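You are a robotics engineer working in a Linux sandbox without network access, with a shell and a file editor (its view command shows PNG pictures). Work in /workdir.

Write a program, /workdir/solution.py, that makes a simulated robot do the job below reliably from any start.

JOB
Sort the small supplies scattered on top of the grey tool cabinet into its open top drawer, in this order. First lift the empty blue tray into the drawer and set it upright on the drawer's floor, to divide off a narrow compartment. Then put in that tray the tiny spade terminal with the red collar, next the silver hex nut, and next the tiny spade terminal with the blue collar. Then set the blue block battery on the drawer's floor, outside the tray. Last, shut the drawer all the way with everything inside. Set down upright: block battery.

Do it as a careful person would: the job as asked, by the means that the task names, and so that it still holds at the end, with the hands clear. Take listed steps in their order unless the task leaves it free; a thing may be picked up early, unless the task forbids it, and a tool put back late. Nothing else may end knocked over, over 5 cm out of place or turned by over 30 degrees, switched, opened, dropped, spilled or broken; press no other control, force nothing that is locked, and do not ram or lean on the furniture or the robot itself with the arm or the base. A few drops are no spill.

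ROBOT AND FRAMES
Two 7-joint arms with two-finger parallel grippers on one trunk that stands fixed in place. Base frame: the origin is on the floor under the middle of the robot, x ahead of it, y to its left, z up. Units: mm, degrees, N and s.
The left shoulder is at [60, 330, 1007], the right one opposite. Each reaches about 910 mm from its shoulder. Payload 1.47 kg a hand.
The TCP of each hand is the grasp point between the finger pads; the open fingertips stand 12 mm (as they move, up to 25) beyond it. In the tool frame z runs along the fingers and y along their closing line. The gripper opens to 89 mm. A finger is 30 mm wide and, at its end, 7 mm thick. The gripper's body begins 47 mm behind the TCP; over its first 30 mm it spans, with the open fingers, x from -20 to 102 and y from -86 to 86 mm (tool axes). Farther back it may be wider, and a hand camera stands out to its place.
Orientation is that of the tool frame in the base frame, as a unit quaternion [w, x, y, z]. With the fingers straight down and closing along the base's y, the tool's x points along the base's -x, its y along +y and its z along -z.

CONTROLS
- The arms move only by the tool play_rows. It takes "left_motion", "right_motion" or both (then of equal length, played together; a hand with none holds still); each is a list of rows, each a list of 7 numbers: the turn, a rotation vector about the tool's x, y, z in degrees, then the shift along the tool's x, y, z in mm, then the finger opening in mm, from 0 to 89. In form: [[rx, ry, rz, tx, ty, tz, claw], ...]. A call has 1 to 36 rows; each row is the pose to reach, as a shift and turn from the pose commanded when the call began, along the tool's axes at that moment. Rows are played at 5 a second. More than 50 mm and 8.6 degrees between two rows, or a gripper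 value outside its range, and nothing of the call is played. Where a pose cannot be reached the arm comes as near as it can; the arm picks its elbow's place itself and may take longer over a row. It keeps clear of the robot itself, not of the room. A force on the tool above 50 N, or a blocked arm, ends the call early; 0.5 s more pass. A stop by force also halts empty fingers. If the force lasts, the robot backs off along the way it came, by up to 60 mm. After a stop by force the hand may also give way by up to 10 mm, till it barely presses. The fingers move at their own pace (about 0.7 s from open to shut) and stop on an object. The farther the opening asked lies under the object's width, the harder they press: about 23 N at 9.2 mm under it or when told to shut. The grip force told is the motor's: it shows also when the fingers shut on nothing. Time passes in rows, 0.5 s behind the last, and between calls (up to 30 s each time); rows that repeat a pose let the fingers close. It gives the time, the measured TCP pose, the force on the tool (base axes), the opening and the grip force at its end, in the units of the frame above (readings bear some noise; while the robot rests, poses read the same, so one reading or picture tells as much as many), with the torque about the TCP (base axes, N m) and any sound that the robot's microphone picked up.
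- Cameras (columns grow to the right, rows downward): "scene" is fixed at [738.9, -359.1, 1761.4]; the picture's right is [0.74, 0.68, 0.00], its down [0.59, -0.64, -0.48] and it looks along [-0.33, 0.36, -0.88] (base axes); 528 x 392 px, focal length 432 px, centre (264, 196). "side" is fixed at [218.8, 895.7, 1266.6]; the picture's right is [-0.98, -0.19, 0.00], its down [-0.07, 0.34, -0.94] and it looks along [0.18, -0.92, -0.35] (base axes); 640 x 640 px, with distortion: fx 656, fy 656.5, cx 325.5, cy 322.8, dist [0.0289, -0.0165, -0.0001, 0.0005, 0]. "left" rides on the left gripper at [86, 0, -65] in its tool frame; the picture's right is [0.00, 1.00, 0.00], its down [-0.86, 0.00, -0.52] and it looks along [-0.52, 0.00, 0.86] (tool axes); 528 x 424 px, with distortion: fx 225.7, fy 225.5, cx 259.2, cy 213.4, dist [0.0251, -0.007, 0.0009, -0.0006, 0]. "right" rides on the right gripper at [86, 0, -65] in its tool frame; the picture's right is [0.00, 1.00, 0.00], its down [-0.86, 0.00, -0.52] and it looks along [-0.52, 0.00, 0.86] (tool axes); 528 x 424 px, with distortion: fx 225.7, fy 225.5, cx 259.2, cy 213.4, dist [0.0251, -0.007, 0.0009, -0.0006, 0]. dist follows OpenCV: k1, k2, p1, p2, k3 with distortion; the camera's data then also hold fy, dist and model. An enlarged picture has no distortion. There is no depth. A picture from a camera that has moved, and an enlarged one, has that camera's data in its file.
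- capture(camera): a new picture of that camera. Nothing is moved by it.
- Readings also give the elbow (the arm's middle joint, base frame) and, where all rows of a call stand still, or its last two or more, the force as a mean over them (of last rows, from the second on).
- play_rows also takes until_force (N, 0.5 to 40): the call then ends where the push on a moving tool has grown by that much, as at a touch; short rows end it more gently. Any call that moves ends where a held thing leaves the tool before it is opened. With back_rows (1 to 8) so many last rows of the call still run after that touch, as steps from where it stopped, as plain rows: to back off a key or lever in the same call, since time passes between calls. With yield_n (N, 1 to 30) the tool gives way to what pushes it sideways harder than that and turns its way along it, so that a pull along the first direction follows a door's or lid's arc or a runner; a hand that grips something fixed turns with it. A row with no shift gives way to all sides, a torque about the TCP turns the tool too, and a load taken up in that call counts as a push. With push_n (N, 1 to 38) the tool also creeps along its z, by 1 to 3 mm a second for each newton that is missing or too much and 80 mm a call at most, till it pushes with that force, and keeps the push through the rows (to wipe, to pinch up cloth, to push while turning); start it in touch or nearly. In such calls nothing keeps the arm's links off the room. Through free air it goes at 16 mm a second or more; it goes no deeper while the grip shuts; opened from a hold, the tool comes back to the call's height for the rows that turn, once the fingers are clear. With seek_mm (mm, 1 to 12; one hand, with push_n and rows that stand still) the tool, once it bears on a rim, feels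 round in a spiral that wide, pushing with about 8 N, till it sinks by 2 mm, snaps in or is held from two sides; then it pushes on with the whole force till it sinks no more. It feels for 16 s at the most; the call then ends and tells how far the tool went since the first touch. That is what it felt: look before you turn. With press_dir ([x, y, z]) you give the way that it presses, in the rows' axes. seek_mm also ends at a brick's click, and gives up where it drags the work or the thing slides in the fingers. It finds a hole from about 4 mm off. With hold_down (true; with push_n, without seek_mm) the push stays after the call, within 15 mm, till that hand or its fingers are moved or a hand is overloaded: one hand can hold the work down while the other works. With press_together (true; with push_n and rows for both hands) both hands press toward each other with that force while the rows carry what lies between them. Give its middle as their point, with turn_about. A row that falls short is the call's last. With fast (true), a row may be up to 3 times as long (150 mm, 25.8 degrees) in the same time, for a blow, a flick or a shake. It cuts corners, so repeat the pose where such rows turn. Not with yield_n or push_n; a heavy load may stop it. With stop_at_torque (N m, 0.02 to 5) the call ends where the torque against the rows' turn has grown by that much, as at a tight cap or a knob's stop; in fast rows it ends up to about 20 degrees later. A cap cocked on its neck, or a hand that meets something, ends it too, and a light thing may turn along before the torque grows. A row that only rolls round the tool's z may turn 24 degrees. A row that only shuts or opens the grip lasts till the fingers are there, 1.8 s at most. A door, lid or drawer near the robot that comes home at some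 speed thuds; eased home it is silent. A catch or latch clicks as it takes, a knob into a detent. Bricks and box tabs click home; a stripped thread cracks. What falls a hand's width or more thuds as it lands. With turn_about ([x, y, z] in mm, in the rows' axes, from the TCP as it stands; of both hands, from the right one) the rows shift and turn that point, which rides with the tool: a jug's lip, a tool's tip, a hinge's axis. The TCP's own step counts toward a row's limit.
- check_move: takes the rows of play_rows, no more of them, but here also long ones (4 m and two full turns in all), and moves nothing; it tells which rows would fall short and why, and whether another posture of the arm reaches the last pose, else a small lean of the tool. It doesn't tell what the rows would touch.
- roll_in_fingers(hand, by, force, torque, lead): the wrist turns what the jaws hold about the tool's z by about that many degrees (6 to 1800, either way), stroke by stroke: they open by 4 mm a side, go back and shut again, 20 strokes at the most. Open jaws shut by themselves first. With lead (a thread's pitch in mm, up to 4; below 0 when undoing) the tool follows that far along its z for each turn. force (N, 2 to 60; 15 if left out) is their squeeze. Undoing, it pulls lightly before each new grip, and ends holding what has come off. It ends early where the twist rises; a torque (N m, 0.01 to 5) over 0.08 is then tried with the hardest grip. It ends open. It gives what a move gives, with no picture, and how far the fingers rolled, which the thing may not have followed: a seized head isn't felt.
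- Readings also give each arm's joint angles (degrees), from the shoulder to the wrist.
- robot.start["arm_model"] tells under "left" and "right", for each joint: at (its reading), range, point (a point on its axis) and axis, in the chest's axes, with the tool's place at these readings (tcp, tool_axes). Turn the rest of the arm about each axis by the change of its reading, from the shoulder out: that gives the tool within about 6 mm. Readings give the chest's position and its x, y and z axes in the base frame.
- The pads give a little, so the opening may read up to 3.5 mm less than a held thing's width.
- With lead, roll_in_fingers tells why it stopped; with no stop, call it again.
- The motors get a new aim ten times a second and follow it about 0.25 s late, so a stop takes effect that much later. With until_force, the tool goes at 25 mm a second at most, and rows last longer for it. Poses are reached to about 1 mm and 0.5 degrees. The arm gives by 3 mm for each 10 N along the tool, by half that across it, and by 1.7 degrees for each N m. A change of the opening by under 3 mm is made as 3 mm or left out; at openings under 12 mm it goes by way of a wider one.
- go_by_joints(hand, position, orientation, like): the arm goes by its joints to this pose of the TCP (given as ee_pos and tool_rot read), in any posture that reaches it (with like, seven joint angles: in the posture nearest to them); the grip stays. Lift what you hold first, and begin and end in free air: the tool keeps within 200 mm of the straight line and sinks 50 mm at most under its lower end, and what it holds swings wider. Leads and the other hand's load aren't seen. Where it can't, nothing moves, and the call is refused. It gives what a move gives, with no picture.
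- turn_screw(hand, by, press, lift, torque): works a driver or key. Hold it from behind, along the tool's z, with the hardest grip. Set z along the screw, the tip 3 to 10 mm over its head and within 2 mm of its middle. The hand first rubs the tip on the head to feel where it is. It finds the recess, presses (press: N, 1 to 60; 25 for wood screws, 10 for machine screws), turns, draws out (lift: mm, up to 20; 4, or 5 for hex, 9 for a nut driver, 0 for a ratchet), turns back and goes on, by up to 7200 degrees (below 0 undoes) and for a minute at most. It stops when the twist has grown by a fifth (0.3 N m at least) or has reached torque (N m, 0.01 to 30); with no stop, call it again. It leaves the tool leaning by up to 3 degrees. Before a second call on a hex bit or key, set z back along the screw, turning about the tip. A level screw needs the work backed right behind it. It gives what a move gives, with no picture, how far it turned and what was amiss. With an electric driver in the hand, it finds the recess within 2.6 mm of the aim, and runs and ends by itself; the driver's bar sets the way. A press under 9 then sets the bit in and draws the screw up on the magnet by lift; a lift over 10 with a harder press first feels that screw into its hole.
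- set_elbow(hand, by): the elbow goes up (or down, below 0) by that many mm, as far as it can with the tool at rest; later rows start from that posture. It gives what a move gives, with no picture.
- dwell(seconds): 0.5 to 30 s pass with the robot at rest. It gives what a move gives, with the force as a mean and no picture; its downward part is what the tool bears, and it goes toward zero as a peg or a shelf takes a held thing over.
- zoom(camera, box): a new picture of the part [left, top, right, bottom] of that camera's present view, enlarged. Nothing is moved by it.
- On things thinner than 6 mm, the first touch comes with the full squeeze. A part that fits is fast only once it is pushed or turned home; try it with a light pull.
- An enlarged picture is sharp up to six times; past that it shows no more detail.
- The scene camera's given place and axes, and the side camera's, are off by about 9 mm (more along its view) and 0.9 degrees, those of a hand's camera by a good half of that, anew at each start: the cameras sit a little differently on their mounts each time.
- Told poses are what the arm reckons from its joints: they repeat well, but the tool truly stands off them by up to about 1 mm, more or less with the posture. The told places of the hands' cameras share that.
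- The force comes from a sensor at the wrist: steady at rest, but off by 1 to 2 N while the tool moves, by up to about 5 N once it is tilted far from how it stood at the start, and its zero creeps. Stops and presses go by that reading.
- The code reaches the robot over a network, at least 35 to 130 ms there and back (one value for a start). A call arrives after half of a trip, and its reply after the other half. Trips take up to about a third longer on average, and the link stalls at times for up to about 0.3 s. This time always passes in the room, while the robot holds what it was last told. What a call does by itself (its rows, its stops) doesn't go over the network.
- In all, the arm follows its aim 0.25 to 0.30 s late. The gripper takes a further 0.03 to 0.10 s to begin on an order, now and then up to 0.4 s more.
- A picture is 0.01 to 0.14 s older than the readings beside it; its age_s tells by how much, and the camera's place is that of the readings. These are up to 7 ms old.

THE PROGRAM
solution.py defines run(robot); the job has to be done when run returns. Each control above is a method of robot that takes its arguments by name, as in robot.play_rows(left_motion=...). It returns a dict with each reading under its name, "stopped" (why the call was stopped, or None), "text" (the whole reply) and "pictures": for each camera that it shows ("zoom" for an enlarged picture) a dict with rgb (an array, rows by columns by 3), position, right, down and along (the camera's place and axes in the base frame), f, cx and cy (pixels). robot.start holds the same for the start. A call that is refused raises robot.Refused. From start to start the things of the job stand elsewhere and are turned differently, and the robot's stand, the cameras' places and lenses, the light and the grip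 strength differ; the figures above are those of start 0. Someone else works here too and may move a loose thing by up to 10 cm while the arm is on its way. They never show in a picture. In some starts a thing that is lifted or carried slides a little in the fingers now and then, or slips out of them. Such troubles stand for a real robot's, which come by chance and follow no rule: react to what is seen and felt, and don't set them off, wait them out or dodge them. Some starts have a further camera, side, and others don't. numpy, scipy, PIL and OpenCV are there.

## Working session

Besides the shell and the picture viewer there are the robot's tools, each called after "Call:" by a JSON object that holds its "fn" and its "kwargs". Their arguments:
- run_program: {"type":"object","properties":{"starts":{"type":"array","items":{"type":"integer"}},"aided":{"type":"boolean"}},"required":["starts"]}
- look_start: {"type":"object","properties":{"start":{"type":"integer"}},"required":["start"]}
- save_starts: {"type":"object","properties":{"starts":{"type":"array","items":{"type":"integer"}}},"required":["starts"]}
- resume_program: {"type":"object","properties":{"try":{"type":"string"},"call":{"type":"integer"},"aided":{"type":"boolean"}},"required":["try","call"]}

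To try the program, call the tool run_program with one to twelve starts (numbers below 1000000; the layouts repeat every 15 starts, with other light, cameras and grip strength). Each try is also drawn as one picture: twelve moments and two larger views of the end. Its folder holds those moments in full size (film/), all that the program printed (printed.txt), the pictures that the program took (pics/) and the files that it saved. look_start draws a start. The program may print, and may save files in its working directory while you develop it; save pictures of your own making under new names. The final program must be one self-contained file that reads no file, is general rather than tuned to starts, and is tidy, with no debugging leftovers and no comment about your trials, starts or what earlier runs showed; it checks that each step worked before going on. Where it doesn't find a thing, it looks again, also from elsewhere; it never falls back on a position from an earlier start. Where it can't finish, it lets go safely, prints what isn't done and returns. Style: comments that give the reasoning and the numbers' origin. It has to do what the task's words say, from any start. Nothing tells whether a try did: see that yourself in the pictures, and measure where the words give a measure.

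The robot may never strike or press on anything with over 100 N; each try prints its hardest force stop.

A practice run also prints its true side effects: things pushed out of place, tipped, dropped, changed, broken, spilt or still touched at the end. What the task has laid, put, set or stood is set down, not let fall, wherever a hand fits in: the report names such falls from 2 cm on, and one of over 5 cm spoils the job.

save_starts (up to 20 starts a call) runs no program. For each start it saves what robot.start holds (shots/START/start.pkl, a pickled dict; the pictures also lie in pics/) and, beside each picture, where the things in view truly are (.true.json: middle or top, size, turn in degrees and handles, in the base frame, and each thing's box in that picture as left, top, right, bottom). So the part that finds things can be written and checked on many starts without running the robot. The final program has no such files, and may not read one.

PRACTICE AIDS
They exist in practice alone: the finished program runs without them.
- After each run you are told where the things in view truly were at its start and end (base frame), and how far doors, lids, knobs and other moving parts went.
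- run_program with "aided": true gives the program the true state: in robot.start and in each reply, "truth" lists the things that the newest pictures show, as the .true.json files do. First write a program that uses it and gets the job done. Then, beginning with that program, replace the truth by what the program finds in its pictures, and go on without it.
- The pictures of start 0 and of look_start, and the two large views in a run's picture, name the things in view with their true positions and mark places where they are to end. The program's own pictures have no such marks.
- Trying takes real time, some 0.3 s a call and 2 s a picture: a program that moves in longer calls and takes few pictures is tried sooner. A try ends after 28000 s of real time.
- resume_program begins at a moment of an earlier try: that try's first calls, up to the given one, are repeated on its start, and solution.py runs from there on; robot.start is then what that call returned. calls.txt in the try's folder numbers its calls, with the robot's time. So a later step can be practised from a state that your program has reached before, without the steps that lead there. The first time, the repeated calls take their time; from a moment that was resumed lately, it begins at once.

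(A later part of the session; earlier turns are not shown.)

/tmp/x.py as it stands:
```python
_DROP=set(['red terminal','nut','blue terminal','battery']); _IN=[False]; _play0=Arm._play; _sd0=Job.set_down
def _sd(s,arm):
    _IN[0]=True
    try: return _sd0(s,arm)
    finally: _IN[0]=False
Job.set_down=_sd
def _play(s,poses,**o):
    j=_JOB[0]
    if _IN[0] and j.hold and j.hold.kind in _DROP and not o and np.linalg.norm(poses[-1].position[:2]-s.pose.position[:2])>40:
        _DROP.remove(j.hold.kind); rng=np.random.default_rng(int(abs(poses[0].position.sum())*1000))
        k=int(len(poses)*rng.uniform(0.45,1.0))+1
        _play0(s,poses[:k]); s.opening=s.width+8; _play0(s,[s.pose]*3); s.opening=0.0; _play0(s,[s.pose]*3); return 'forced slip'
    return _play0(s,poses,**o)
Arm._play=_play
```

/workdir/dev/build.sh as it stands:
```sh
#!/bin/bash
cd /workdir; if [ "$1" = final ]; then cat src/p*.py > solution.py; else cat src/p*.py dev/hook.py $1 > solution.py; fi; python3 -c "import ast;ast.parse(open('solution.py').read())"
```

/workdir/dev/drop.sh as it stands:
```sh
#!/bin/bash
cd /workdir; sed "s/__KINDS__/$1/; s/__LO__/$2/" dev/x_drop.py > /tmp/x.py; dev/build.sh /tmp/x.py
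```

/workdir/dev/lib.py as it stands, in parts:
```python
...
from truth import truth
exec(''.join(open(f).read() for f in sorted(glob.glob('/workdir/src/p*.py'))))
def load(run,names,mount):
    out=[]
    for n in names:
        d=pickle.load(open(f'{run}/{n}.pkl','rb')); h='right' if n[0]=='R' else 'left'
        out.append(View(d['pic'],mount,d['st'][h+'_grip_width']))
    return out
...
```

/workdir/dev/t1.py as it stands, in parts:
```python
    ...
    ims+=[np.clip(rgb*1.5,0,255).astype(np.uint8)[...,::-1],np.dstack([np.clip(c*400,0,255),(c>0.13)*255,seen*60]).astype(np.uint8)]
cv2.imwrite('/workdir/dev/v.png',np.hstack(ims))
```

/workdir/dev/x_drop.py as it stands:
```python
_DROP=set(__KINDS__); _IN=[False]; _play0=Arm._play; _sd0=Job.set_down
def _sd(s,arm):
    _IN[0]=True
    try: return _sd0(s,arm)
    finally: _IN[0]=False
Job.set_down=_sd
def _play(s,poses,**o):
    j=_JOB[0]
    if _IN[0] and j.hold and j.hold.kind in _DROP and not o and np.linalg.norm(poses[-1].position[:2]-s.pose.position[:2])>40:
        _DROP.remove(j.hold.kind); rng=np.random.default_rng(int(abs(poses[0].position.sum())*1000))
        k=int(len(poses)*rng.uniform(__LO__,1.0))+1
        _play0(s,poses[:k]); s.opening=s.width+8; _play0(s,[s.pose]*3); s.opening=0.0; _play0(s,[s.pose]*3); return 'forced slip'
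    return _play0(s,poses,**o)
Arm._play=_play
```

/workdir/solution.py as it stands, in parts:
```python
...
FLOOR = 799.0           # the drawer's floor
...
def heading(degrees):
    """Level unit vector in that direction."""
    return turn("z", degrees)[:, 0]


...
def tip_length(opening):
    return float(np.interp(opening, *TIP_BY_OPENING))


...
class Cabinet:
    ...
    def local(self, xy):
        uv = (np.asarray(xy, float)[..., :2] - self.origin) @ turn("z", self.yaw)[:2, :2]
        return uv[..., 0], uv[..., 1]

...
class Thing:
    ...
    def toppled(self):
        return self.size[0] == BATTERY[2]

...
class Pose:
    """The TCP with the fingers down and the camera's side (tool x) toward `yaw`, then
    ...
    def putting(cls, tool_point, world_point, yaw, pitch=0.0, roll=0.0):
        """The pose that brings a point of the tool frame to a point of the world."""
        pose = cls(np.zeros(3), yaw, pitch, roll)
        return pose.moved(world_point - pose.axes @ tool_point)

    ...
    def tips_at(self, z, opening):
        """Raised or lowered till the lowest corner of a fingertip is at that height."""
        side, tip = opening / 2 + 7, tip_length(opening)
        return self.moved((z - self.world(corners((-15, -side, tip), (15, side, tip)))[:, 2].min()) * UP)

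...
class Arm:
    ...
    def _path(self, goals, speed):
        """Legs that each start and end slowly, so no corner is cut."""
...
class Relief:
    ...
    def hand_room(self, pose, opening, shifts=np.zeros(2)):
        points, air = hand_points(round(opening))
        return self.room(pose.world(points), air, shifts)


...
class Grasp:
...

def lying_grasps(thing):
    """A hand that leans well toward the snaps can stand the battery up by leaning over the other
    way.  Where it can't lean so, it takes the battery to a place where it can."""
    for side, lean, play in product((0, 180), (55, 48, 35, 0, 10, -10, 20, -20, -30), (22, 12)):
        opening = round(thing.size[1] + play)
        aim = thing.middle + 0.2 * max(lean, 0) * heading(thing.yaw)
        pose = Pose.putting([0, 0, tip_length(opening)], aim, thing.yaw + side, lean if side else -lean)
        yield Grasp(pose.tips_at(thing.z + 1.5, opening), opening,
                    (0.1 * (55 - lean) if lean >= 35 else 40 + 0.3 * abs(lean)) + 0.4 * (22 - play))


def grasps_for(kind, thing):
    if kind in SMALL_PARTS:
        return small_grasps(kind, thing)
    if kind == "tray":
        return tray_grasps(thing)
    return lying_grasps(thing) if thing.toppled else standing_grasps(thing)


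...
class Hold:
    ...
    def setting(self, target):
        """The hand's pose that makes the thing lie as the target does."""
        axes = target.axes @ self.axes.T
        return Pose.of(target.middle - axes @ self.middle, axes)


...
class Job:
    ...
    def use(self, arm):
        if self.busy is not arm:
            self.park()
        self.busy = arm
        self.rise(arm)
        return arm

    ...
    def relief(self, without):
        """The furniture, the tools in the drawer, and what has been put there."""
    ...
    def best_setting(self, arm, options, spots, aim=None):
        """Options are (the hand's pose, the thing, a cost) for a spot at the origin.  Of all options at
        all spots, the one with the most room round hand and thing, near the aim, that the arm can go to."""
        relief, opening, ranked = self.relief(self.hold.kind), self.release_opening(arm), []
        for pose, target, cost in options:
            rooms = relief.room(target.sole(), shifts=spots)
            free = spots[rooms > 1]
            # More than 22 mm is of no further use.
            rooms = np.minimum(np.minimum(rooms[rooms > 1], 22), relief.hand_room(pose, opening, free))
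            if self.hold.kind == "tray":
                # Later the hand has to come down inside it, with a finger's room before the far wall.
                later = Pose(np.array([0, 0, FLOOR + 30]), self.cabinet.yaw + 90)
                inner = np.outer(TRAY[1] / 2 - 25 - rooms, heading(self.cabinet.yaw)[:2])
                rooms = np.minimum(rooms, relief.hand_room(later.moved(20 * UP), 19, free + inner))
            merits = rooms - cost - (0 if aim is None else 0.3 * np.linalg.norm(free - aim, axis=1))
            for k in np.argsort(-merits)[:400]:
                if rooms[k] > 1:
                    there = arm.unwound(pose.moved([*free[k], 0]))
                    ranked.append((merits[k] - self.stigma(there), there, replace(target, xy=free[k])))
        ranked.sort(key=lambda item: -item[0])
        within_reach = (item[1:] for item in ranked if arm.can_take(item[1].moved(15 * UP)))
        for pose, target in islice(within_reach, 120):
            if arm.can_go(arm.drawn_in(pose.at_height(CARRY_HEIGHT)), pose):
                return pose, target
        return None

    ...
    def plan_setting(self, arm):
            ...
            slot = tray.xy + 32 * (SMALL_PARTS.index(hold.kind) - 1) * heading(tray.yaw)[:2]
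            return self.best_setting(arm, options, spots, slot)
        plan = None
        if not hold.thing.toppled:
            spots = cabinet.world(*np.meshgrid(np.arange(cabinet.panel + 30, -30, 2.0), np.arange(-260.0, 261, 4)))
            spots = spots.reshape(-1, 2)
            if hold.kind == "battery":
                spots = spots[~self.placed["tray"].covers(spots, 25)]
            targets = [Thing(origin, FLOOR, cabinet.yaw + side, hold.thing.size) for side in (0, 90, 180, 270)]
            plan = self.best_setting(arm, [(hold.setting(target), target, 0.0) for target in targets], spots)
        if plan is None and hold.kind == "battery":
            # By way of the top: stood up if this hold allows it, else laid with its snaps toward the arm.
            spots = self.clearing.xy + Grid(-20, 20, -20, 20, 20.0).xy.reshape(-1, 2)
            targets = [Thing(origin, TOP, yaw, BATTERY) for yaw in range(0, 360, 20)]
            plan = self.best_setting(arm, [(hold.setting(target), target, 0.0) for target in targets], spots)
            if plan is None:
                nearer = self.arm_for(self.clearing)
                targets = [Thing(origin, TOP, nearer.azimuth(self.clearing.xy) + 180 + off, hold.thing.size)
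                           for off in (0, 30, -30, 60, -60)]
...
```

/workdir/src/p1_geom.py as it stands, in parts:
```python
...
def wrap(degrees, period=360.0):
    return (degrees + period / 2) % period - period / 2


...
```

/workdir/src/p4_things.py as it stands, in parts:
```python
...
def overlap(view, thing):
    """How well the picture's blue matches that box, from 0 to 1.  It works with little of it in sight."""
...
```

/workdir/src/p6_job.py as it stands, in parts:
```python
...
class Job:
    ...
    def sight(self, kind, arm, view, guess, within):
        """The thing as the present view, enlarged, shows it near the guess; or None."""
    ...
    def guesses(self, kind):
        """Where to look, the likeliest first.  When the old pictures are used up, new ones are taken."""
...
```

Call:
{"fn": "run_program", "kwargs": {"starts": [16,17,18,19], "aided": true}}

```text
start 16: the program ran to its end; ended at 282 s after 154 calls; force stops 0; side effects: red terminal was dropped, not set down; nut was dropped, not set down; blue terminal was dropped, not set down; picture: runs/012_start16/film.png
truly, at the start (base frame, mm): small parts tray middle [618.0, 32.0, 971.0], turned -98.0 degrees; top tool cabinet drawer inside top [431.0, 60.0, 799.0], turned -90.0 degrees; red spade terminal middle [462.0, -7.0, 962.0], turned 81.0 degrees; hex nut middle [505.0, -49.0, 962.0], turned -5.0 degrees; blue spade terminal middle [539.0, -14.0, 962.0], turned -109.0 degrees; block battery middle [449.0, 148.0, 984.0], turned -143.0 degrees; top tool cabinet drawer middle [331.0, 60.0, 841.0], slid to 200.0 (shut 0.0, open 375.0)
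truly, at the end (base frame, mm): small parts tray middle [283.0, 47.0, 810.0], turned 90.0 degrees; top tool cabinet drawer inside top [431.0, 60.0, 799.0], turned -90.0 degrees; red spade terminal middle [311.0, 4.0, 805.0], turned 18.0 degrees; hex nut middle [304.0, 43.0, 805.0], turned 59.0 degrees; blue spade terminal middle [351.0, 85.0, 801.0], turned 135.0 degrees; block battery middle [449.0, 148.0, 984.0], turned -143.0 degrees; top tool cabinet drawer middle [331.0, 60.0, 841.0], slid to 200.0 (shut 0.0, open 375.0); alcohol bottle cap middle [600.0, 560.0, 968.0], turned -110.0 degrees; kitchen scale tare button middle [626.0, 231.0, 979.0], slid to -0.0 (shut 0.0, open 2.0); kitchen scale middle [710.0, 289.0, 969.0], turned -88.0 degrees
truly, parts that move: top tool cabinet drawer slides from 0 (shut) to 375 (open) mm: 200 at the start, 200 to 200 on the way, 200 at the end; kitchen scale tare button slides from 0 (shut) to 2 (open) mm: -0 at the start, -0 to -0 on the way, -0 at the end; second tool cabinet drawer slides from 0 (shut) to 375 (open) mm: 0 at the start, 0 to 0 on the way, 0 at the end; third tool cabinet drawer slides from 0 (shut) to 375 (open) mm: 0 at the start, 0 to 0 on the way, 0 at the end
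red terminal: forced slip
nut: forced slip
blue terminal: forced slip
Not done (no hand can get at the blue terminal): the blue terminal isn't put away, the battery isn't put away, the drawer isn't shut

start 17: the program ran to its end; ended at 314 s after 191 calls; force stops 0; side effects: nut was dropped, not set down; picture: runs/012_start17/film.png
truly, at the start (base frame, mm): small parts tray middle [603.0, 150.0, 971.0], turned -2.0 degrees; top tool cabinet drawer inside top [431.0, 60.0, 799.0], turned -90.0 degrees; red spade terminal middle [501.0, 142.0, 962.0], turned 45.0 degrees; hex nut middle [553.0, 16.0, 962.0], turned 140.0 degrees; blue spade terminal middle [461.0, -87.0, 962.0], turned -80.0 degrees; block battery middle [502.0, -201.0, 984.0], turned 42.0 degrees; top tool cabinet drawer middle [331.0, 60.0, 841.0], slid to 200.0 (shut 0.0, open 375.0); kitchen scale tare button middle [626.0, 256.0, 979.0], slid to -0.0 (shut 0.0, open 2.0); tape measure middle [334.0, 273.0, 832.0], turned -105.0 degrees; hex key set middle [370.0, 115.0, 813.0], turned -72.0 degrees; marker pen middle [321.0, -73.0, 808.0], turned -109.0 degrees
truly, at the end (base frame, mm): small parts tray middle [288.0, 55.0, 810.0], turned 90.0 degrees; top tool cabinet drawer inside top [431.0, 60.0, 799.0], turned -90.0 degrees; red spade terminal middle [296.0, 25.0, 805.0], turned -180.0 degrees; hex nut middle [354.0, 46.0, 804.0], turned -163.0 degrees; blue spade terminal middle [461.0, -87.0, 962.0], turned -80.0 degrees; block battery middle [502.0, -201.0, 984.0], turned 42.0 degrees; top tool cabinet drawer middle [331.0, 60.0, 841.0], slid to 200.0 (shut 0.0, open 375.0); kitchen scale tare button middle [626.0, 256.0, 979.0], slid to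 -0.0 (shut 0.0, open 2.0); kitchen scale middle [710.0, 314.0, 969.0], turned -88.0 degrees
truly, parts that move: top tool cabinet drawer slides from 0 (shut) to 375 (open) mm: 200 at the start, 200 to 200 on the way, 200 at the end; kitchen scale tare button slides from 0 (shut) to 2 (open) mm: -0 at the start, -0 to -0 on the way, -0 at the end; second tool cabinet drawer slides from 0 (shut) to 375 (open) mm: 0 at the start, 0 to 0 on the way, 0 at the end; third tool cabinet drawer slides from 0 (shut) to 375 (open) mm: 0 at the start, 0 to 0 on the way, 0 at the end
red terminal: forced slip
nut: forced slip
Not done (the nut wasn't found): the nut isn't put away, the blue terminal isn't put away, the battery isn't put away, the drawer isn't shut

start 18: the program ran to its end; ended at 448 s after 267 calls; force stops 0; side effects: block battery tipped; block battery was dropped, not set down; blue terminal was dropped, not set down; red terminal was dropped, not set down; nut was dropped, not set down; picture: runs/012_start18/film.png
truly, at the start (base frame, mm): small parts tray middle [637.0, -48.0, 971.0], turned 13.0 degrees; top tool cabinet drawer inside top [431.0, 60.0, 799.0], turned -90.0 degrees; red spade terminal middle [511.0, 45.0, 962.0], turned -27.0 degrees; hex nut middle [527.0, 155.0, 962.0], turned 27.0 degrees; blue spade terminal middle [595.0, -146.0, 962.0], turned 2.0 degrees; block battery middle [468.0, 18.0, 984.0], turned -16.0 degrees; top tool cabinet drawer middle [331.0, 60.0, 841.0], slid to 200.0 (shut 0.0, open 375.0); kitchen scale tare button middle [626.0, 121.0, 979.0], slid to -0.0 (shut 0.0, open 2.0); tape measure middle [334.0, 273.0, 832.0], turned -105.0 degrees; hex key set middle [370.0, 115.0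, 813.0], turned -72.0 degrees; kitchen scale middle [710.0, 179.0, 969.0], turned -88.0 degrees
truly, at the end (base frame, mm): small parts tray middle [276.0, 38.0, 810.0], turned -90.0 degrees; top tool cabinet drawer inside top [431.0, 60.0, 799.0], turned -90.0 degrees; red spade terminal middle [293.0, 29.0, 805.0], turned 92.0 degrees; hex nut middle [308.0, 31.0, 805.0], turned 26.0 degrees; blue spade terminal middle [267.0, 65.0, 805.0], turned 148.0 degrees; block battery middle [260.0, 41.0, 813.0], turned 143.0 degrees; top tool cabinet drawer middle [331.0, 60.0, 841.0], slid to 200.0 (shut 0.0, open 375.0); alcohol bottle cap middle [600.0, 560.0, 968.0], turned -110.0 degrees
truly, parts that move: top tool cabinet drawer slides from 0 (shut) to 375 (open) mm: 200 at the start, 200 to 200 on the way, 200 at the end; kitchen scale tare button slides from 0 (shut) to 2 (open) mm: -0 at the start, -0 to -0 on the way, -0 at the end; second tool cabinet drawer slides from 0 (shut) to 375 (open) mm: 0 at the start, 0 to 0 on the way, 0 at the end; third tool cabinet drawer slides from 0 (shut) to 375 (open) mm: 0 at the start, 0 to 0 on the way, 0 at the end
red terminal: it isn't in the fingers
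red terminal: forced slip
nut: forced slip
blue terminal: forced slip
battery: forced slip
Not done (the battery wasn't found): the battery isn't put away, the drawer isn't shut

start 19: the program ran to its end; ended at 381 s after 224 calls; force stops 0; side effects: red terminal was dropped, not set down; nut was dropped, not set down; picture: runs/012_start19/film.png
truly, at the start (base frame, mm): small parts tray middle [587.0, 6.0, 971.0], turned 9.0 degrees; top tool cabinet drawer inside top [431.0, 10.0, 799.0], turned -90.0 degrees; red spade terminal middle [515.0, 289.0, 962.0], turned 17.0 degrees; hex nut middle [456.0, -9.0, 962.0], turned -123.0 degrees; blue spade terminal middle [569.0, -99.0, 962.0], turned 10.0 degrees; block battery middle [699.0, -106.0, 984.0], turned 41.0 degrees; top tool cabinet drawer middle [331.0, 10.0, 841.0], slid to 200.0 (shut 0.0, open 375.0); kitchen scale tare button middle [578.0, 152.0, 979.0], slid to -0.0 (shut 0.0, open 2.0); marker pen middle [321.0, -123.0, 808.0], turned -109.0 degrees
truly, at the end (base frame, mm): small parts tray middle [484.0, 10.0, 810.0], turned -90.0 degrees; red spade terminal middle [477.0, -36.0, 805.0], turned 4.0 degrees; hex nut middle [501.0, 11.0, 805.0], turned -38.0 degrees; blue spade terminal middle [489.0, 35.0, 805.0], turned -9.0 degrees; block battery middle [514.0, 152.0, 823.0], turned 90.0 degrees; top tool cabinet drawer middle [531.0, 10.0, 841.0], slid to -0.0 (shut 0.0, open 375.0); alcohol bottle cap middle [600.0, 510.0, 968.0], turned -110.0 degrees; kitchen scale tare button middle [578.0, 152.0, 979.0], slid to -0.0 (shut 0.0, open 2.0); alcohol bottle middle [600.0, 510.0, 916.0], turned -110.0 degrees; kitchen scale middle [662.0, 210.0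, 969.0], turned -88.0 degrees
truly, parts that move: top tool cabinet drawer slides from 0 (shut) to 375 (open) mm: 200 at the start, -0 to 200 on the way, -0 at the end; kitchen scale tare button slides from 0 (shut) to 2 (open) mm: -0 at the start, -0 to -0 on the way, -0 at the end; second tool cabinet drawer slides from 0 (shut) to 375 (open) mm: 0 at the start, 0 to 0 on the way, 0 at the end; third tool cabinet drawer slides from 0 (shut) to 375 (open) mm: 0 at the start, 0 to 0 on the way, 0 at the end
red terminal: forced slip
nut: forced slip
blue terminal: forced slip
battery: forced slip
Done: everything is in the drawer, and the drawer is shut.
```

```bash
cd /workdir && grep -n "sight \[blue" runs/012_start16/log.txt | tail -2 | cut -c1-150; grep "sight \[nut" runs/012_start17/log.txt | sed -n 3,6p | cut -c1-150;  grep "sight \[batt" runs/012_start18/log.txt | sed -n 3,6p | cut -c1-150; grep "> .*battery\|> plan_setting" runs/012_start19/log.txt | tail -32 | cut -c1-170 | grep -v "sight\|is_stowed"
```

```text
248:  > sight [blue terminal left view44 Thing(301.2,72.9 z799 yaw71 s0.96 h5) 120] -> Thing(350.5,82.5 z802 yaw-44 s0.87 h5) 0.2s
252:  > sight [blue terminal left view47 Thing(350.5,82.5 z802 yaw-44 s0.87 h5) 15] -> Thing(349.8,82.2 z802 yaw-45 s0.99 h5) 0.0s
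  > sight [nut left view36 Thing(348.7,43.5 z799 yaw0 s2.00 h5) 15] -> None 0.1s
  > sight [nut left view36 Thing(348.7,43.5 z799 yaw0 s2.00 h5) 120] -> None 0.4s
  > sight [nut left view39 Thing(348.7,43.5 z799 yaw0 s2.00 h5) 15] -> None 0.1s
  > sight [nut left view39 Thing(348.7,43.5 z799 yaw0 s2.00 h5) 120] -> None 0.4s
  > sight [battery left view73 Thing(373.0,135.1 z799 yaw-16 s0.84 h45) 15] -> None 0.6s
  > sight [battery left view73 Thing(373.0,135.1 z799 yaw-16 s0.84 h45) 120] -> None 1.4s
  > sight [battery left view76 Thing(373.0,135.1 z799 yaw-16 s0.84 h45) 15] -> None 0.7s
  > sight [battery left view76 Thing(373.0,135.1 z799 yaw-16 s0.84 h45) 120] -> None 1.6s
  > plan_setting [left] -> [Pose(327.1,10.1,830.3 y-90 p0 r0) Thing(283.6,10.0 z799 yaw270 s0.00 h22)] 0.8s
  > plan_setting [left] -> [Pose(293.4,-20.7,827.9 y0 p0 r0) Thing(293.4,-20.5 z802 yaw0 s0.00 h5)] 1.1s
  > plan_setting [right] -> [Pose(291.6,11.5,827.8 y0 p0 r0) Thing(291.1,11.6 z802 yaw0 s0.00 h5)] 0.8s
  > plan_setting [right] -> [Pose(290.2,42.9,827.8 y0 p0 r0) Thing(289.8,43.3 z802 yaw0 s0.00 h5)] 0.7s
  > plan_setting [left] -> [Pose(288.9,43.7,827.8 y0 p0 r0) Thing(289.8,43.3 z802 yaw0 s0.00 h5)] 0.7s
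  > locate [battery] -> [Thing(698.6,-105.8 z960 yaw41 s0.88 h45) view49] 1.3s
  > plan_grasp [battery right Thing(698.6,-105.8 z960 yaw41 s0.88 h45) view49] -> Grasp(Pose(697.5,-106.8,1002.4 y41 p6 r0) o42 c2.0) 0.1s
  > pick_up [battery Thing(698.6,-105.8 z960 yaw41 s0.88 h45) view49] -> right 0.3s
  > plan_setting [right] -> [Pose(313.3,148.6,841.4 y90 p6 r0) Thing(313.3,150.1 z799 yaw90 s0.00 h45)] 0.7s
  > locate [battery] -> [Thing(499.7,72.1 z960 yaw68 s0.76 h45) view54] 0.1s
  > plan_grasp [battery left Thing(499.7,72.1 z960 yaw68 s0.76 h45) view54] -> Grasp(Pose(499.7,72.1,1001.0 y-112 p0 r0) o42 c5.0) 0.1s
  > pick_up [battery Thing(499.7,72.1 z960 yaw68 s0.76 h45) view54] -> left 0.4s
  > plan_setting [left] -> [Pose(313.3,154.1,840.0 y-90 p0 r0) Thing(313.3,154.1 z799 yaw90 s0.00 h45)] 0.8s
  > plan_setting [left] -> [Pose(313.3,154.1,840.0 y-90 p0 r0) Thing(313.3,154.1 z799 yaw90 s0.00 h45)] 0.8s
  > locate [battery] -> [Thing(313.2,153.9 z799 yaw89 s0.64 h45) view63] 0.7s
  > locate [battery] -> [Thing(313.4,153.8 z799 yaw89 s0.67 h45) view77] 0.6s
```

```bash
cd /workdir && cat > dev/pm.py <<'E'
# usage: pm.py cols size run:idx ...
import sys,pickle,cv2,numpy as np
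cols=int(sys.argv[1]); size=int(sys.argv[2]); ims=[]
for a in sys.argv[3:]:
    r,i=a.split(':'); n,s=r.split('_'); d=pickle.load(open(f'/workdir/runs/{n}_start{s}/pics.pkl','rb'))
    im=cv2.imdecode(d['pics'][int(i)][0]['rgb'],1)[...,::-1].copy()
    im=cv2.resize(im,(size,int(size*424/528))); cv2.putText(im,a,(4,16),0,0.55,(0,255,255),1); ims.append(im)
while len(ims)%cols: ims.append(np.zeros_like(ims[0]))
cv2.imwrite('/workdir/dev/v.png',np.vstack([np.hstack(ims[k:k+cols]) for k in range(0,len(ims),cols)]))
E
python3 dev/pm.py 3 480 012_16:48 012_16:49 012_17:37 012_17:38 012_18:75 012_18:78; grep -B3 -A3 "follow_tray.*True" runs/012_start19/log.txt | cut -c1-160
```

```text
  view 59 (424, 528) f226 [ 314.   69. 1120.]
  view 60 (425, 528) f230 [ 314.   69. 1121.]
  > sight [tray left view59 Thing(283.8,10.8 z799 yaw90 s0.56 h22) 110] -> Thing(268.6,25.3 z799 yaw7 s0.23 h22) 0.4s
  > follow_tray [left view59] -> True 0.4s
  > plan_setting [left] -> [Pose(313.3,154.1,840.0 y-90 p0 r0) Thing(313.3,154.1 z799 yaw90 s0.00 h45)] 0.8s
181 t305.6 l 3  [313.4, 153.8, 1055.4] F [0.0, -0.5, -0.5] w 17.6 28.0 q3 -4 q4 132 q7 -52 ey 409 
     held [ 0.9 -0.6 16.4] thought [ 0.   0.  18.5] yaw 90.0 tilt 1 [314.0, 153.0, 1039.0]
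--
  > sight [battery left view63 Thing(313.3,154.1 z799 yaw90 s0.00 h45) 15] -> Thing(313.2,153.9 z799 yaw89 s0.64 h45) 0.2s
  view 65 (425, 528) f285 [ 311.  155. 1170.]
  > sight [tray left view63 Thing(268.6,25.3 z799 yaw7 s0.23 h22) 110] -> Thing(283.8,9.7 z799 yaw89 s-0.10 h22) 0.5s
  > follow_tray [left view63] -> True 0.5s
  > locate [battery] -> [Thing(313.2,153.9 z799 yaw89 s0.64 h45) view63] 0.7s
  > is_stowed [battery Thing(313.2,153.9 z799 yaw89 s0.64 h45)] -> True 0.0s
194 t331.3 l 12  [423.0, 394.6, 1296.7] F [0.0, -0.5, 0.1] w 88.9 0.0 q3 -9 q4 63 q7 0 ey 338 
```

View /workdir/dev/v.png

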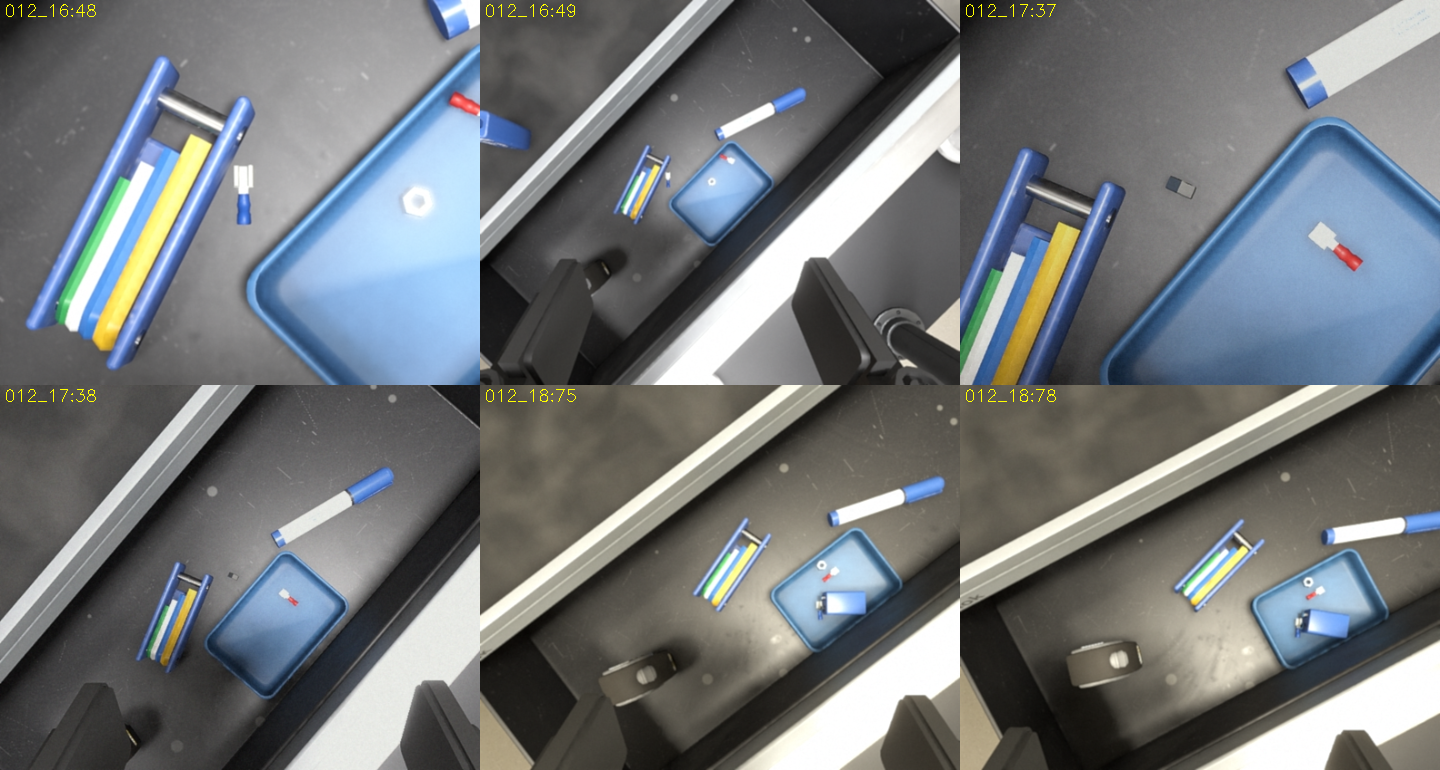

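```bash
cd /workdir && cat > dev/ed.py <<'E'
def sub(f,a,b):
    s=open(f).read(); assert s.count(a)==1,(f,a,s.count(a)); open(f,'w').write(s.replace(a,b))
def between(f,a,b,new):
    s=open(f).read(); i=s.index(a); j=s.index(b,i) if b else len(s); open(f,'w').write(s[:i]+new+s[j:])
G,V,F,T,A,J=['/workdir/src/'+n for n in ('p1_geom.py','p2_view.py','p3_find.py','p4_things.py','p5_arm.py','p6_job.py')]
E
python3 - <<'E'
exec(open('/workdir/dev/ed.py').read())
between(J,'        before = self.placed["tray"]\n        now =','    def guesses(','''        before = self.placed["tray"]
        now = self.sight("tray", arm, view, before, 110) or before
        shift = np.linalg.norm(now.xy - before.xy) + abs(wrap(now.yaw - before.yaw, 180))
        # A corner alone fits a tray that is turned either way, so a big change has to fit clearly better.
        if shift > 10 and overlap(view, now) < overlap(view, before) + 0.08:
            return False
        self.placed["tray"] = now
        return shift > 7

''')
E
dev/drop.sh "['battery']" 0.75; cat >> solution.py <<'E'
ORDER=("tray","battery")
E
```

```text
(no output)
```

Call:
{"fn": "run_program", "kwargs": {"starts": [17,20,22,25,26], "aided": true}}

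```text
start 17: the program ran to its end; ended at 154 s after 86 calls; force stops 0; side effects: block battery tipped; block battery was dropped, not set down; block battery was let fall 19 cm into its place; picture: runs/013_start17/film.png
truly, at the start (base frame, mm): small parts tray middle [603.0, 150.0, 971.0], turned -2.0 degrees; top tool cabinet drawer inside top [431.0, 60.0, 799.0], turned -90.0 degrees; red spade terminal middle [501.0, 142.0, 962.0], turned 45.0 degrees; hex nut middle [553.0, 16.0, 962.0], turned 140.0 degrees; blue spade terminal middle [461.0, -87.0, 962.0], turned -80.0 degrees; block battery middle [502.0, -201.0, 984.0], turned 42.0 degrees; top tool cabinet drawer middle [331.0, 60.0, 841.0], slid to 200.0 (shut 0.0, open 375.0); kitchen scale tare button middle [626.0, 256.0, 979.0], slid to -0.0 (shut 0.0, open 2.0); tape measure middle [334.0, 273.0, 832.0], turned -105.0 degrees; hex key set middle [370.0, 115.0, 813.0], turned -72.0 degrees; marker pen middle [321.0, -73.0, 808.0], turned -109.0 degrees
truly, at the end (base frame, mm): small parts tray middle [282.0, 45.0, 810.0], turned -90.0 degrees; top tool cabinet drawer inside top [431.0, 60.0, 799.0], turned -90.0 degrees; red spade terminal middle [501.0, 142.0, 962.0], turned 45.0 degrees; hex nut middle [553.0, 16.0, 962.0], turned 140.0 degrees; blue spade terminal middle [461.0, -87.0, 962.0], turned -80.0 degrees; block battery middle [382.0, 197.0, 812.0], turned 36.0 degrees; top tool cabinet drawer middle [331.0, 60.0, 841.0], slid to 200.0 (shut 0.0, open 375.0); kitchen scale tare button middle [626.0, 256.0, 979.0], slid to -0.0 (shut 0.0, open 2.0); kitchen scale middle [710.0, 314.0, 969.0], turned -88.0 degrees
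truly, parts that move: top tool cabinet drawer slides from 0 (shut) to 375 (open) mm: 200 at the start, 200 to 200 on the way, 200 at the end; kitchen scale tare button slides from 0 (shut) to 2 (open) mm: -0 at the start, -0 to -0 on the way, -0 at the end; second tool cabinet drawer slides from 0 (shut) to 375 (open) mm: 0 at the start, 0 to 0 on the way, 0 at the end; third tool cabinet drawer slides from 0 (shut) to 375 (open) mm: 0 at the start, 0 to 0 on the way, 0 at the end
tray: it is no longer where it was seen
battery: forced slip
Not done (no hand can get at the battery): the battery isn't put away, the drawer isn't shut

start 20: the program ran to its end; ended at 149 s after 75 calls; force stops 0; side effects: block battery tipped; block battery was dropped, not set down; block battery was let fall 19 cm into its place; picture: runs/013_start20/film.png
truly, at the start (base frame, mm): small parts tray middle [635.0, -85.0, 971.0], turned 73.0 degrees; top tool cabinet drawer inside top [431.0, 60.0, 799.0], turned -90.0 degrees; red spade terminal middle [500.0, 148.0, 962.0], turned -100.0 degrees; hex nut middle [603.0, -194.0, 962.0], turned -29.0 degrees; blue spade terminal middle [528.0, -56.0, 962.0], turned 109.0 degrees; block battery middle [471.0, -185.0, 984.0], turned 48.0 degrees; top tool cabinet drawer middle [331.0, 60.0, 841.0], slid to 200.0 (shut 0.0, open 375.0); kitchen scale tare button middle [626.0, 43.0, 979.0], slid to -0.0 (shut 0.0, open 2.0); hex key set middle [370.0, 115.0, 813.0], turned -72.0 degrees; kitchen scale middle [710.0, 101.0, 969.0], turned -88.0 degrees; tape measure middle [334.0, 273.0, 832.0], turned -105.0 degrees; marker pen middle [321.0, -73.0, 808.0], turned -109.0 degrees; flat screwdriver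 middle [533.0, -53.0, 814.0], turned -70.0 degrees
truly, at the end (base frame, mm): small parts tray middle [286.0, 53.0, 810.0], turned -90.0 degrees; top tool cabinet drawer inside top [431.0, 60.0, 799.0], turned -90.0 degrees; red spade terminal middle [500.0, 148.0, 962.0], turned -100.0 degrees; hex nut middle [603.0, -194.0, 962.0], turned -29.0 degrees; blue spade terminal middle [528.0, -56.0, 962.0], turned 109.0 degrees; block battery middle [377.0, 190.0, 807.0], turned -76.0 degrees; top tool cabinet drawer middle [331.0, 60.0, 841.0], slid to 200.0 (shut 0.0, open 375.0)
truly, parts that move: top tool cabinet drawer slides from 0 (shut) to 375 (open) mm: 200 at the start, 200 to 200 on the way, 200 at the end; kitchen scale tare button slides from 0 (shut) to 2 (open) mm: -0 at the start, -0 to -0 on the way, -0 at the end; second tool cabinet drawer slides from 0 (shut) to 375 (open) mm: 0 at the start, 0 to 0 on the way, 0 at the end; third tool cabinet drawer slides from 0 (shut) to 375 (open) mm: 0 at the start, 0 to 0 on the way, 0 at the end
battery: forced slip
Not done (no hand can get at the battery): the battery isn't put away, the drawer isn't shut

start 22: the program ran to its end; ended at 230 s after 129 calls; force stops 0; side effects: block battery tipped; block battery was dropped, not set down; picture: runs/013_start22/film.png
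truly, at the start (base frame, mm): small parts tray middle [675.0, -165.0, 971.0], turned -131.0 degrees; top tool cabinet drawer inside top [431.0, 10.0, 799.0], turned -90.0 degrees; red spade terminal middle [527.0, 228.0, 962.0], turned -110.0 degrees; hex nut middle [553.0, 160.0, 962.0], turned -82.0 degrees; block battery middle [474.0, -217.0, 984.0], turned 83.0 degrees; top tool cabinet drawer middle [331.0, 10.0, 841.0], slid to 200.0 (shut 0.0, open 375.0); kitchen scale tare button middle [626.0, 15.0, 979.0], slid to -0.0 (shut 0.0, open 2.0); tape measure middle [334.0, 223.0, 832.0], turned -105.0 degrees
truly, at the end (base frame, mm): small parts tray middle [284.0, 1.0, 810.0], turned 90.0 degrees; top tool cabinet drawer inside top [431.0, 10.0, 799.0], turned -90.0 degrees; red spade terminal middle [527.0, 228.0, 962.0], turned -110.0 degrees; hex nut middle [553.0, 160.0, 962.0], turned -82.0 degrees; block battery middle [589.0, 53.0, 807.0], turned 150.0 degrees; top tool cabinet drawer middle [331.0, 10.0, 841.0], slid to 200.0 (shut 0.0, open 375.0); alcohol bottle cap middle [600.0, 510.0, 968.0], turned -110.0 degrees; alcohol bottle middle [600.0, 510.0, 916.0], turned -110.0 degrees
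truly, parts that move: top tool cabinet drawer slides from 0 (shut) to 375 (open) mm: 200 at the start, 200 to 200 on the way, 200 at the end; kitchen scale tare button slides from 0 (shut) to 2 (open) mm: -0 at the start, -0 to -0 on the way, -0 at the end; second tool cabinet drawer slides from 0 (shut) to 375 (open) mm: 0 at the start, 0 to 0 on the way, 0 at the end; third tool cabinet drawer slides from 0 (shut) to 375 (open) mm: 0 at the start, 0 to 0 on the way, 0 at the end
battery: forced slip
Not done (the battery wasn't found): the battery isn't put away, the drawer isn't shut

start 25: the program ran to its end; ended at 220 s after 129 calls; force stops 0; side effects: block battery tipped; block battery was dropped, not set down; picture: runs/013_start25/film.png
truly, at the start (base frame, mm): small parts tray middle [620.0, -35.0, 971.0], turned 20.0 degrees; top tool cabinet drawer inside top [431.0, 60.0, 799.0], turned -90.0 degrees; red spade terminal middle [447.0, -46.0, 962.0], turned 25.0 degrees; hex nut middle [440.0, 164.0, 962.0], turned 170.0 degrees; blue spade terminal middle [443.0, -86.0, 962.0], turned -125.0 degrees; block battery middle [711.0, -241.0, 984.0], turned 95.0 degrees; top tool cabinet drawer middle [331.0, 60.0, 841.0], slid to 200.0 (shut 0.0, open 375.0); kitchen scale tare button middle [626.0, 74.0, 979.0], slid to -0.0 (shut 0.0, open 2.0); marker pen middle [321.0, -73.0, 808.0], turned -109.0 degrees; tape measure middle [334.0, 273.0, 832.0], turned -105.0 degrees; flat screwdriver middle [533.0, -53.0, 814.0], turned -70.0 degrees
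truly, at the end (base frame, mm): small parts tray middle [284.0, 51.0, 810.0], turned 90.0 degrees; top tool cabinet drawer inside top [431.0, 60.0, 799.0], turned -90.0 degrees; red spade terminal middle [447.0, -46.0, 962.0], turned 25.0 degrees; hex nut middle [440.0, 164.0, 962.0], turned 170.0 degrees; blue spade terminal middle [443.0, -86.0, 962.0], turned -125.0 degrees; block battery middle [602.0, 326.0, 812.0], turned 72.0 degrees; top tool cabinet drawer middle [331.0, 60.0, 841.0], slid to 200.0 (shut 0.0, open 375.0)
truly, parts that move: top tool cabinet drawer slides from 0 (shut) to 375 (open) mm: 200 at the start, 200 to 200 on the way, 200 at the end; kitchen scale tare button slides from 0 (shut) to 2 (open) mm: -0 at the start, -0 to -0 on the way, -0 at the end; second tool cabinet drawer slides from 0 (shut) to 375 (open) mm: 0 at the start, 0 to 0 on the way, 0 at the end; third tool cabinet drawer slides from 0 (shut) to 375 (open) mm: 0 at the start, 0 to 0 on the way, 0 at the end
battery: forced slip
Not done (the battery wasn't found): the battery isn't put away, the drawer isn't shut

start 26: the program ran to its end; ended at 179 s after 90 calls; force stops 0; side effects: block battery was dropped, not set down; block battery was let fall 20 cm into its place; picture: runs/013_start26/film.png
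truly, at the start (base frame, mm): small parts tray middle [543.0, 71.0, 971.0], turned 153.0 degrees; top tool cabinet drawer inside top [431.0, 60.0, 799.0], turned -90.0 degrees; red spade terminal middle [551.0, 213.0, 962.0], turned 61.0 degrees; hex nut middle [640.0, 195.0, 962.0], turned 165.0 degrees; blue spade terminal middle [671.0, 183.0, 962.0], turned 101.0 degrees; block battery middle [549.0, 173.0, 984.0], turned 9.0 degrees; top tool cabinet drawer middle [331.0, 60.0, 841.0], slid to 200.0 (shut 0.0, open 375.0); tape measure middle [334.0, 273.0, 832.0], turned -105.0 degrees; marker pen middle [321.0, -73.0, 808.0], turned -109.0 degrees; kitchen scale tare button middle [626.0, 256.0, 979.0], slid to -0.0 (shut 0.0, open 2.0); hex key set middle [370.0, 115.0, 813.0], turned -72.0 degrees
truly, at the end (base frame, mm): small parts tray middle [484.0, 54.0, 810.0], turned -90.0 degrees; red spade terminal middle [551.0, 213.0, 962.0], turned 61.0 degrees; hex nut middle [640.0, 195.0, 962.0], turned 165.0 degrees; blue spade terminal middle [671.0, 183.0, 962.0], turned 101.0 degrees; block battery middle [565.0, 197.0, 823.0], turned 1.0 degrees; top tool cabinet drawer middle [531.0, 60.0, 841.0], slid to -0.0 (shut 0.0, open 375.0); kitchen scale tare button middle [626.0, 256.0, 979.0], slid to -0.0 (shut 0.0, open 2.0); alcohol bottle cap middle [600.0, 560.0, 968.0], turned -110.0 degrees; kitchen scale middle [710.0, 314.0, 969.0], turned -88.0 degrees
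truly, parts that move: top tool cabinet drawer slides from 0 (shut) to 375 (open) mm: 200 at the start, -0 to 200 on the way, -0 at the end; kitchen scale tare button slides from 0 (shut) to 2 (open) mm: -0 at the start, -0 to -0 on the way, -0 at the end; second tool cabinet drawer slides from 0 (shut) to 375 (open) mm: 0 at the start, 0 to 0 on the way, 0 at the end; third tool cabinet drawer slides from 0 (shut) to 375 (open) mm: 0 at the start, 0 to 0 on the way, 0 at the end
battery: forced slip
Done: everything is in the drawer, and the drawer is shut.
```

```bash
cd /workdir && python3 - <<'E'
exec(open('/workdir/dev/ed.py').read())
between(J,'def lying_grasps(thing):','def grasps_for(','''def lying_grasps(thing):
    """A hand that leans well toward the snaps can stand the battery up by leaning over the other
    way.  Where it can't lean so, any hold will do to take the battery to a place where it can."""
    for side, lean, play in product((0, 180), (55, 48, 35), (22, 12)):
        opening = round(thing.size[1] + play)
        aim = thing.middle + 0.2 * lean * heading(thing.yaw)
        pose = Pose.putting([0, 0, tip_length(opening)], aim, thing.yaw + side, lean if side else -lean)
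        yield Grasp(pose.tips_at(thing.z + 1.5, opening), opening, 0.1 * (55 - lean) + 0.4 * (22 - play))
    for side, skew, pitch, slide, play in product((0, 90, 180, 270), (0, -15, 15, -30, 30),
                                                  (0, 10, -10, 20, -20, -30), (0, -12, 12), (18, 9)):
        # Its width as the fingers meet it; the snaps add 3 mm to the case.
        opening = round(np.abs(heading(side + skew + 90)[:2]) @ (thing.size[:2] + [3, 0]) + play)
        pose = Pose.putting([slide, 0, tip_length(opening)], thing.middle, thing.yaw + side + skew, pitch)
        yield Grasp(pose.tips_at(thing.z + 1.5, opening), opening,
                    40 + (6 if side % 180 else 0) + 0.3 * (abs(skew) + abs(pitch) + abs(slide)) + 0.4 * (18 - play))


''')
sub(J,'''            targets = [Thing(origin, FLOOR, cabinet.yaw + side, hold.thing.size) for side in (0, 90, 180, 270)]
            plan = self.best_setting(arm, [(hold.setting(target), target, 0.0) for target in targets], spots)
''','''            targets = [Thing(origin, FLOOR, cabinet.yaw + side, hold.thing.size) for side in (0, 90, 180, 270)]
            plan = self.best_setting(arm, [(hold.setting(target), target, 0.0) for target in targets], spots)
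''')
sub(J,'''            free = spots[rooms > 1]
            # More than 22 mm is of no further use.
            rooms = np.minimum(np.minimum(rooms[rooms > 1], 22), relief.hand_room(pose, opening, free))
''','''            free = spots[rooms > 1]
            rooms = np.minimum(rooms[rooms > 1], relief.hand_room(pose, opening, free))
''')
sub(J,'''            merits = rooms - cost - (0 if aim is None else 0.3 * np.linalg.norm(free - aim, axis=1))
''','''            # Room beyond 22 mm counts less; it only helps to get at a thing that has toppled.
            merits = np.minimum(rooms, 11 + rooms / 2) - cost
            if aim is not None:
                merits -= 0.4 * np.linalg.norm(free - aim, axis=1)
''')
s=open('dev/x_drop.py').read()
s=s.replace("_play0(s,poses[:k]); s.opening","_play0(s,poses[:k])\n        if j.hold.kind=='battery' and j.cabinet.local(s.pose.position)[0]>0: _play0(s,s._path([replace(s.pose,pitch=20.,roll=35.)],100))\n        s.opening")
s=s.replace("rng.uniform(__LO__,1.0)","rng.uniform(__LO__)")
open('dev/x_drop.py','w').write(s)
E
dev/drop.sh "['battery']" "0.15,0.4"; cat >> solution.py <<'E'
ORDER=("tray","battery")
Job.shut_drawer=lambda s:True
E
```

```text
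(no output)
```

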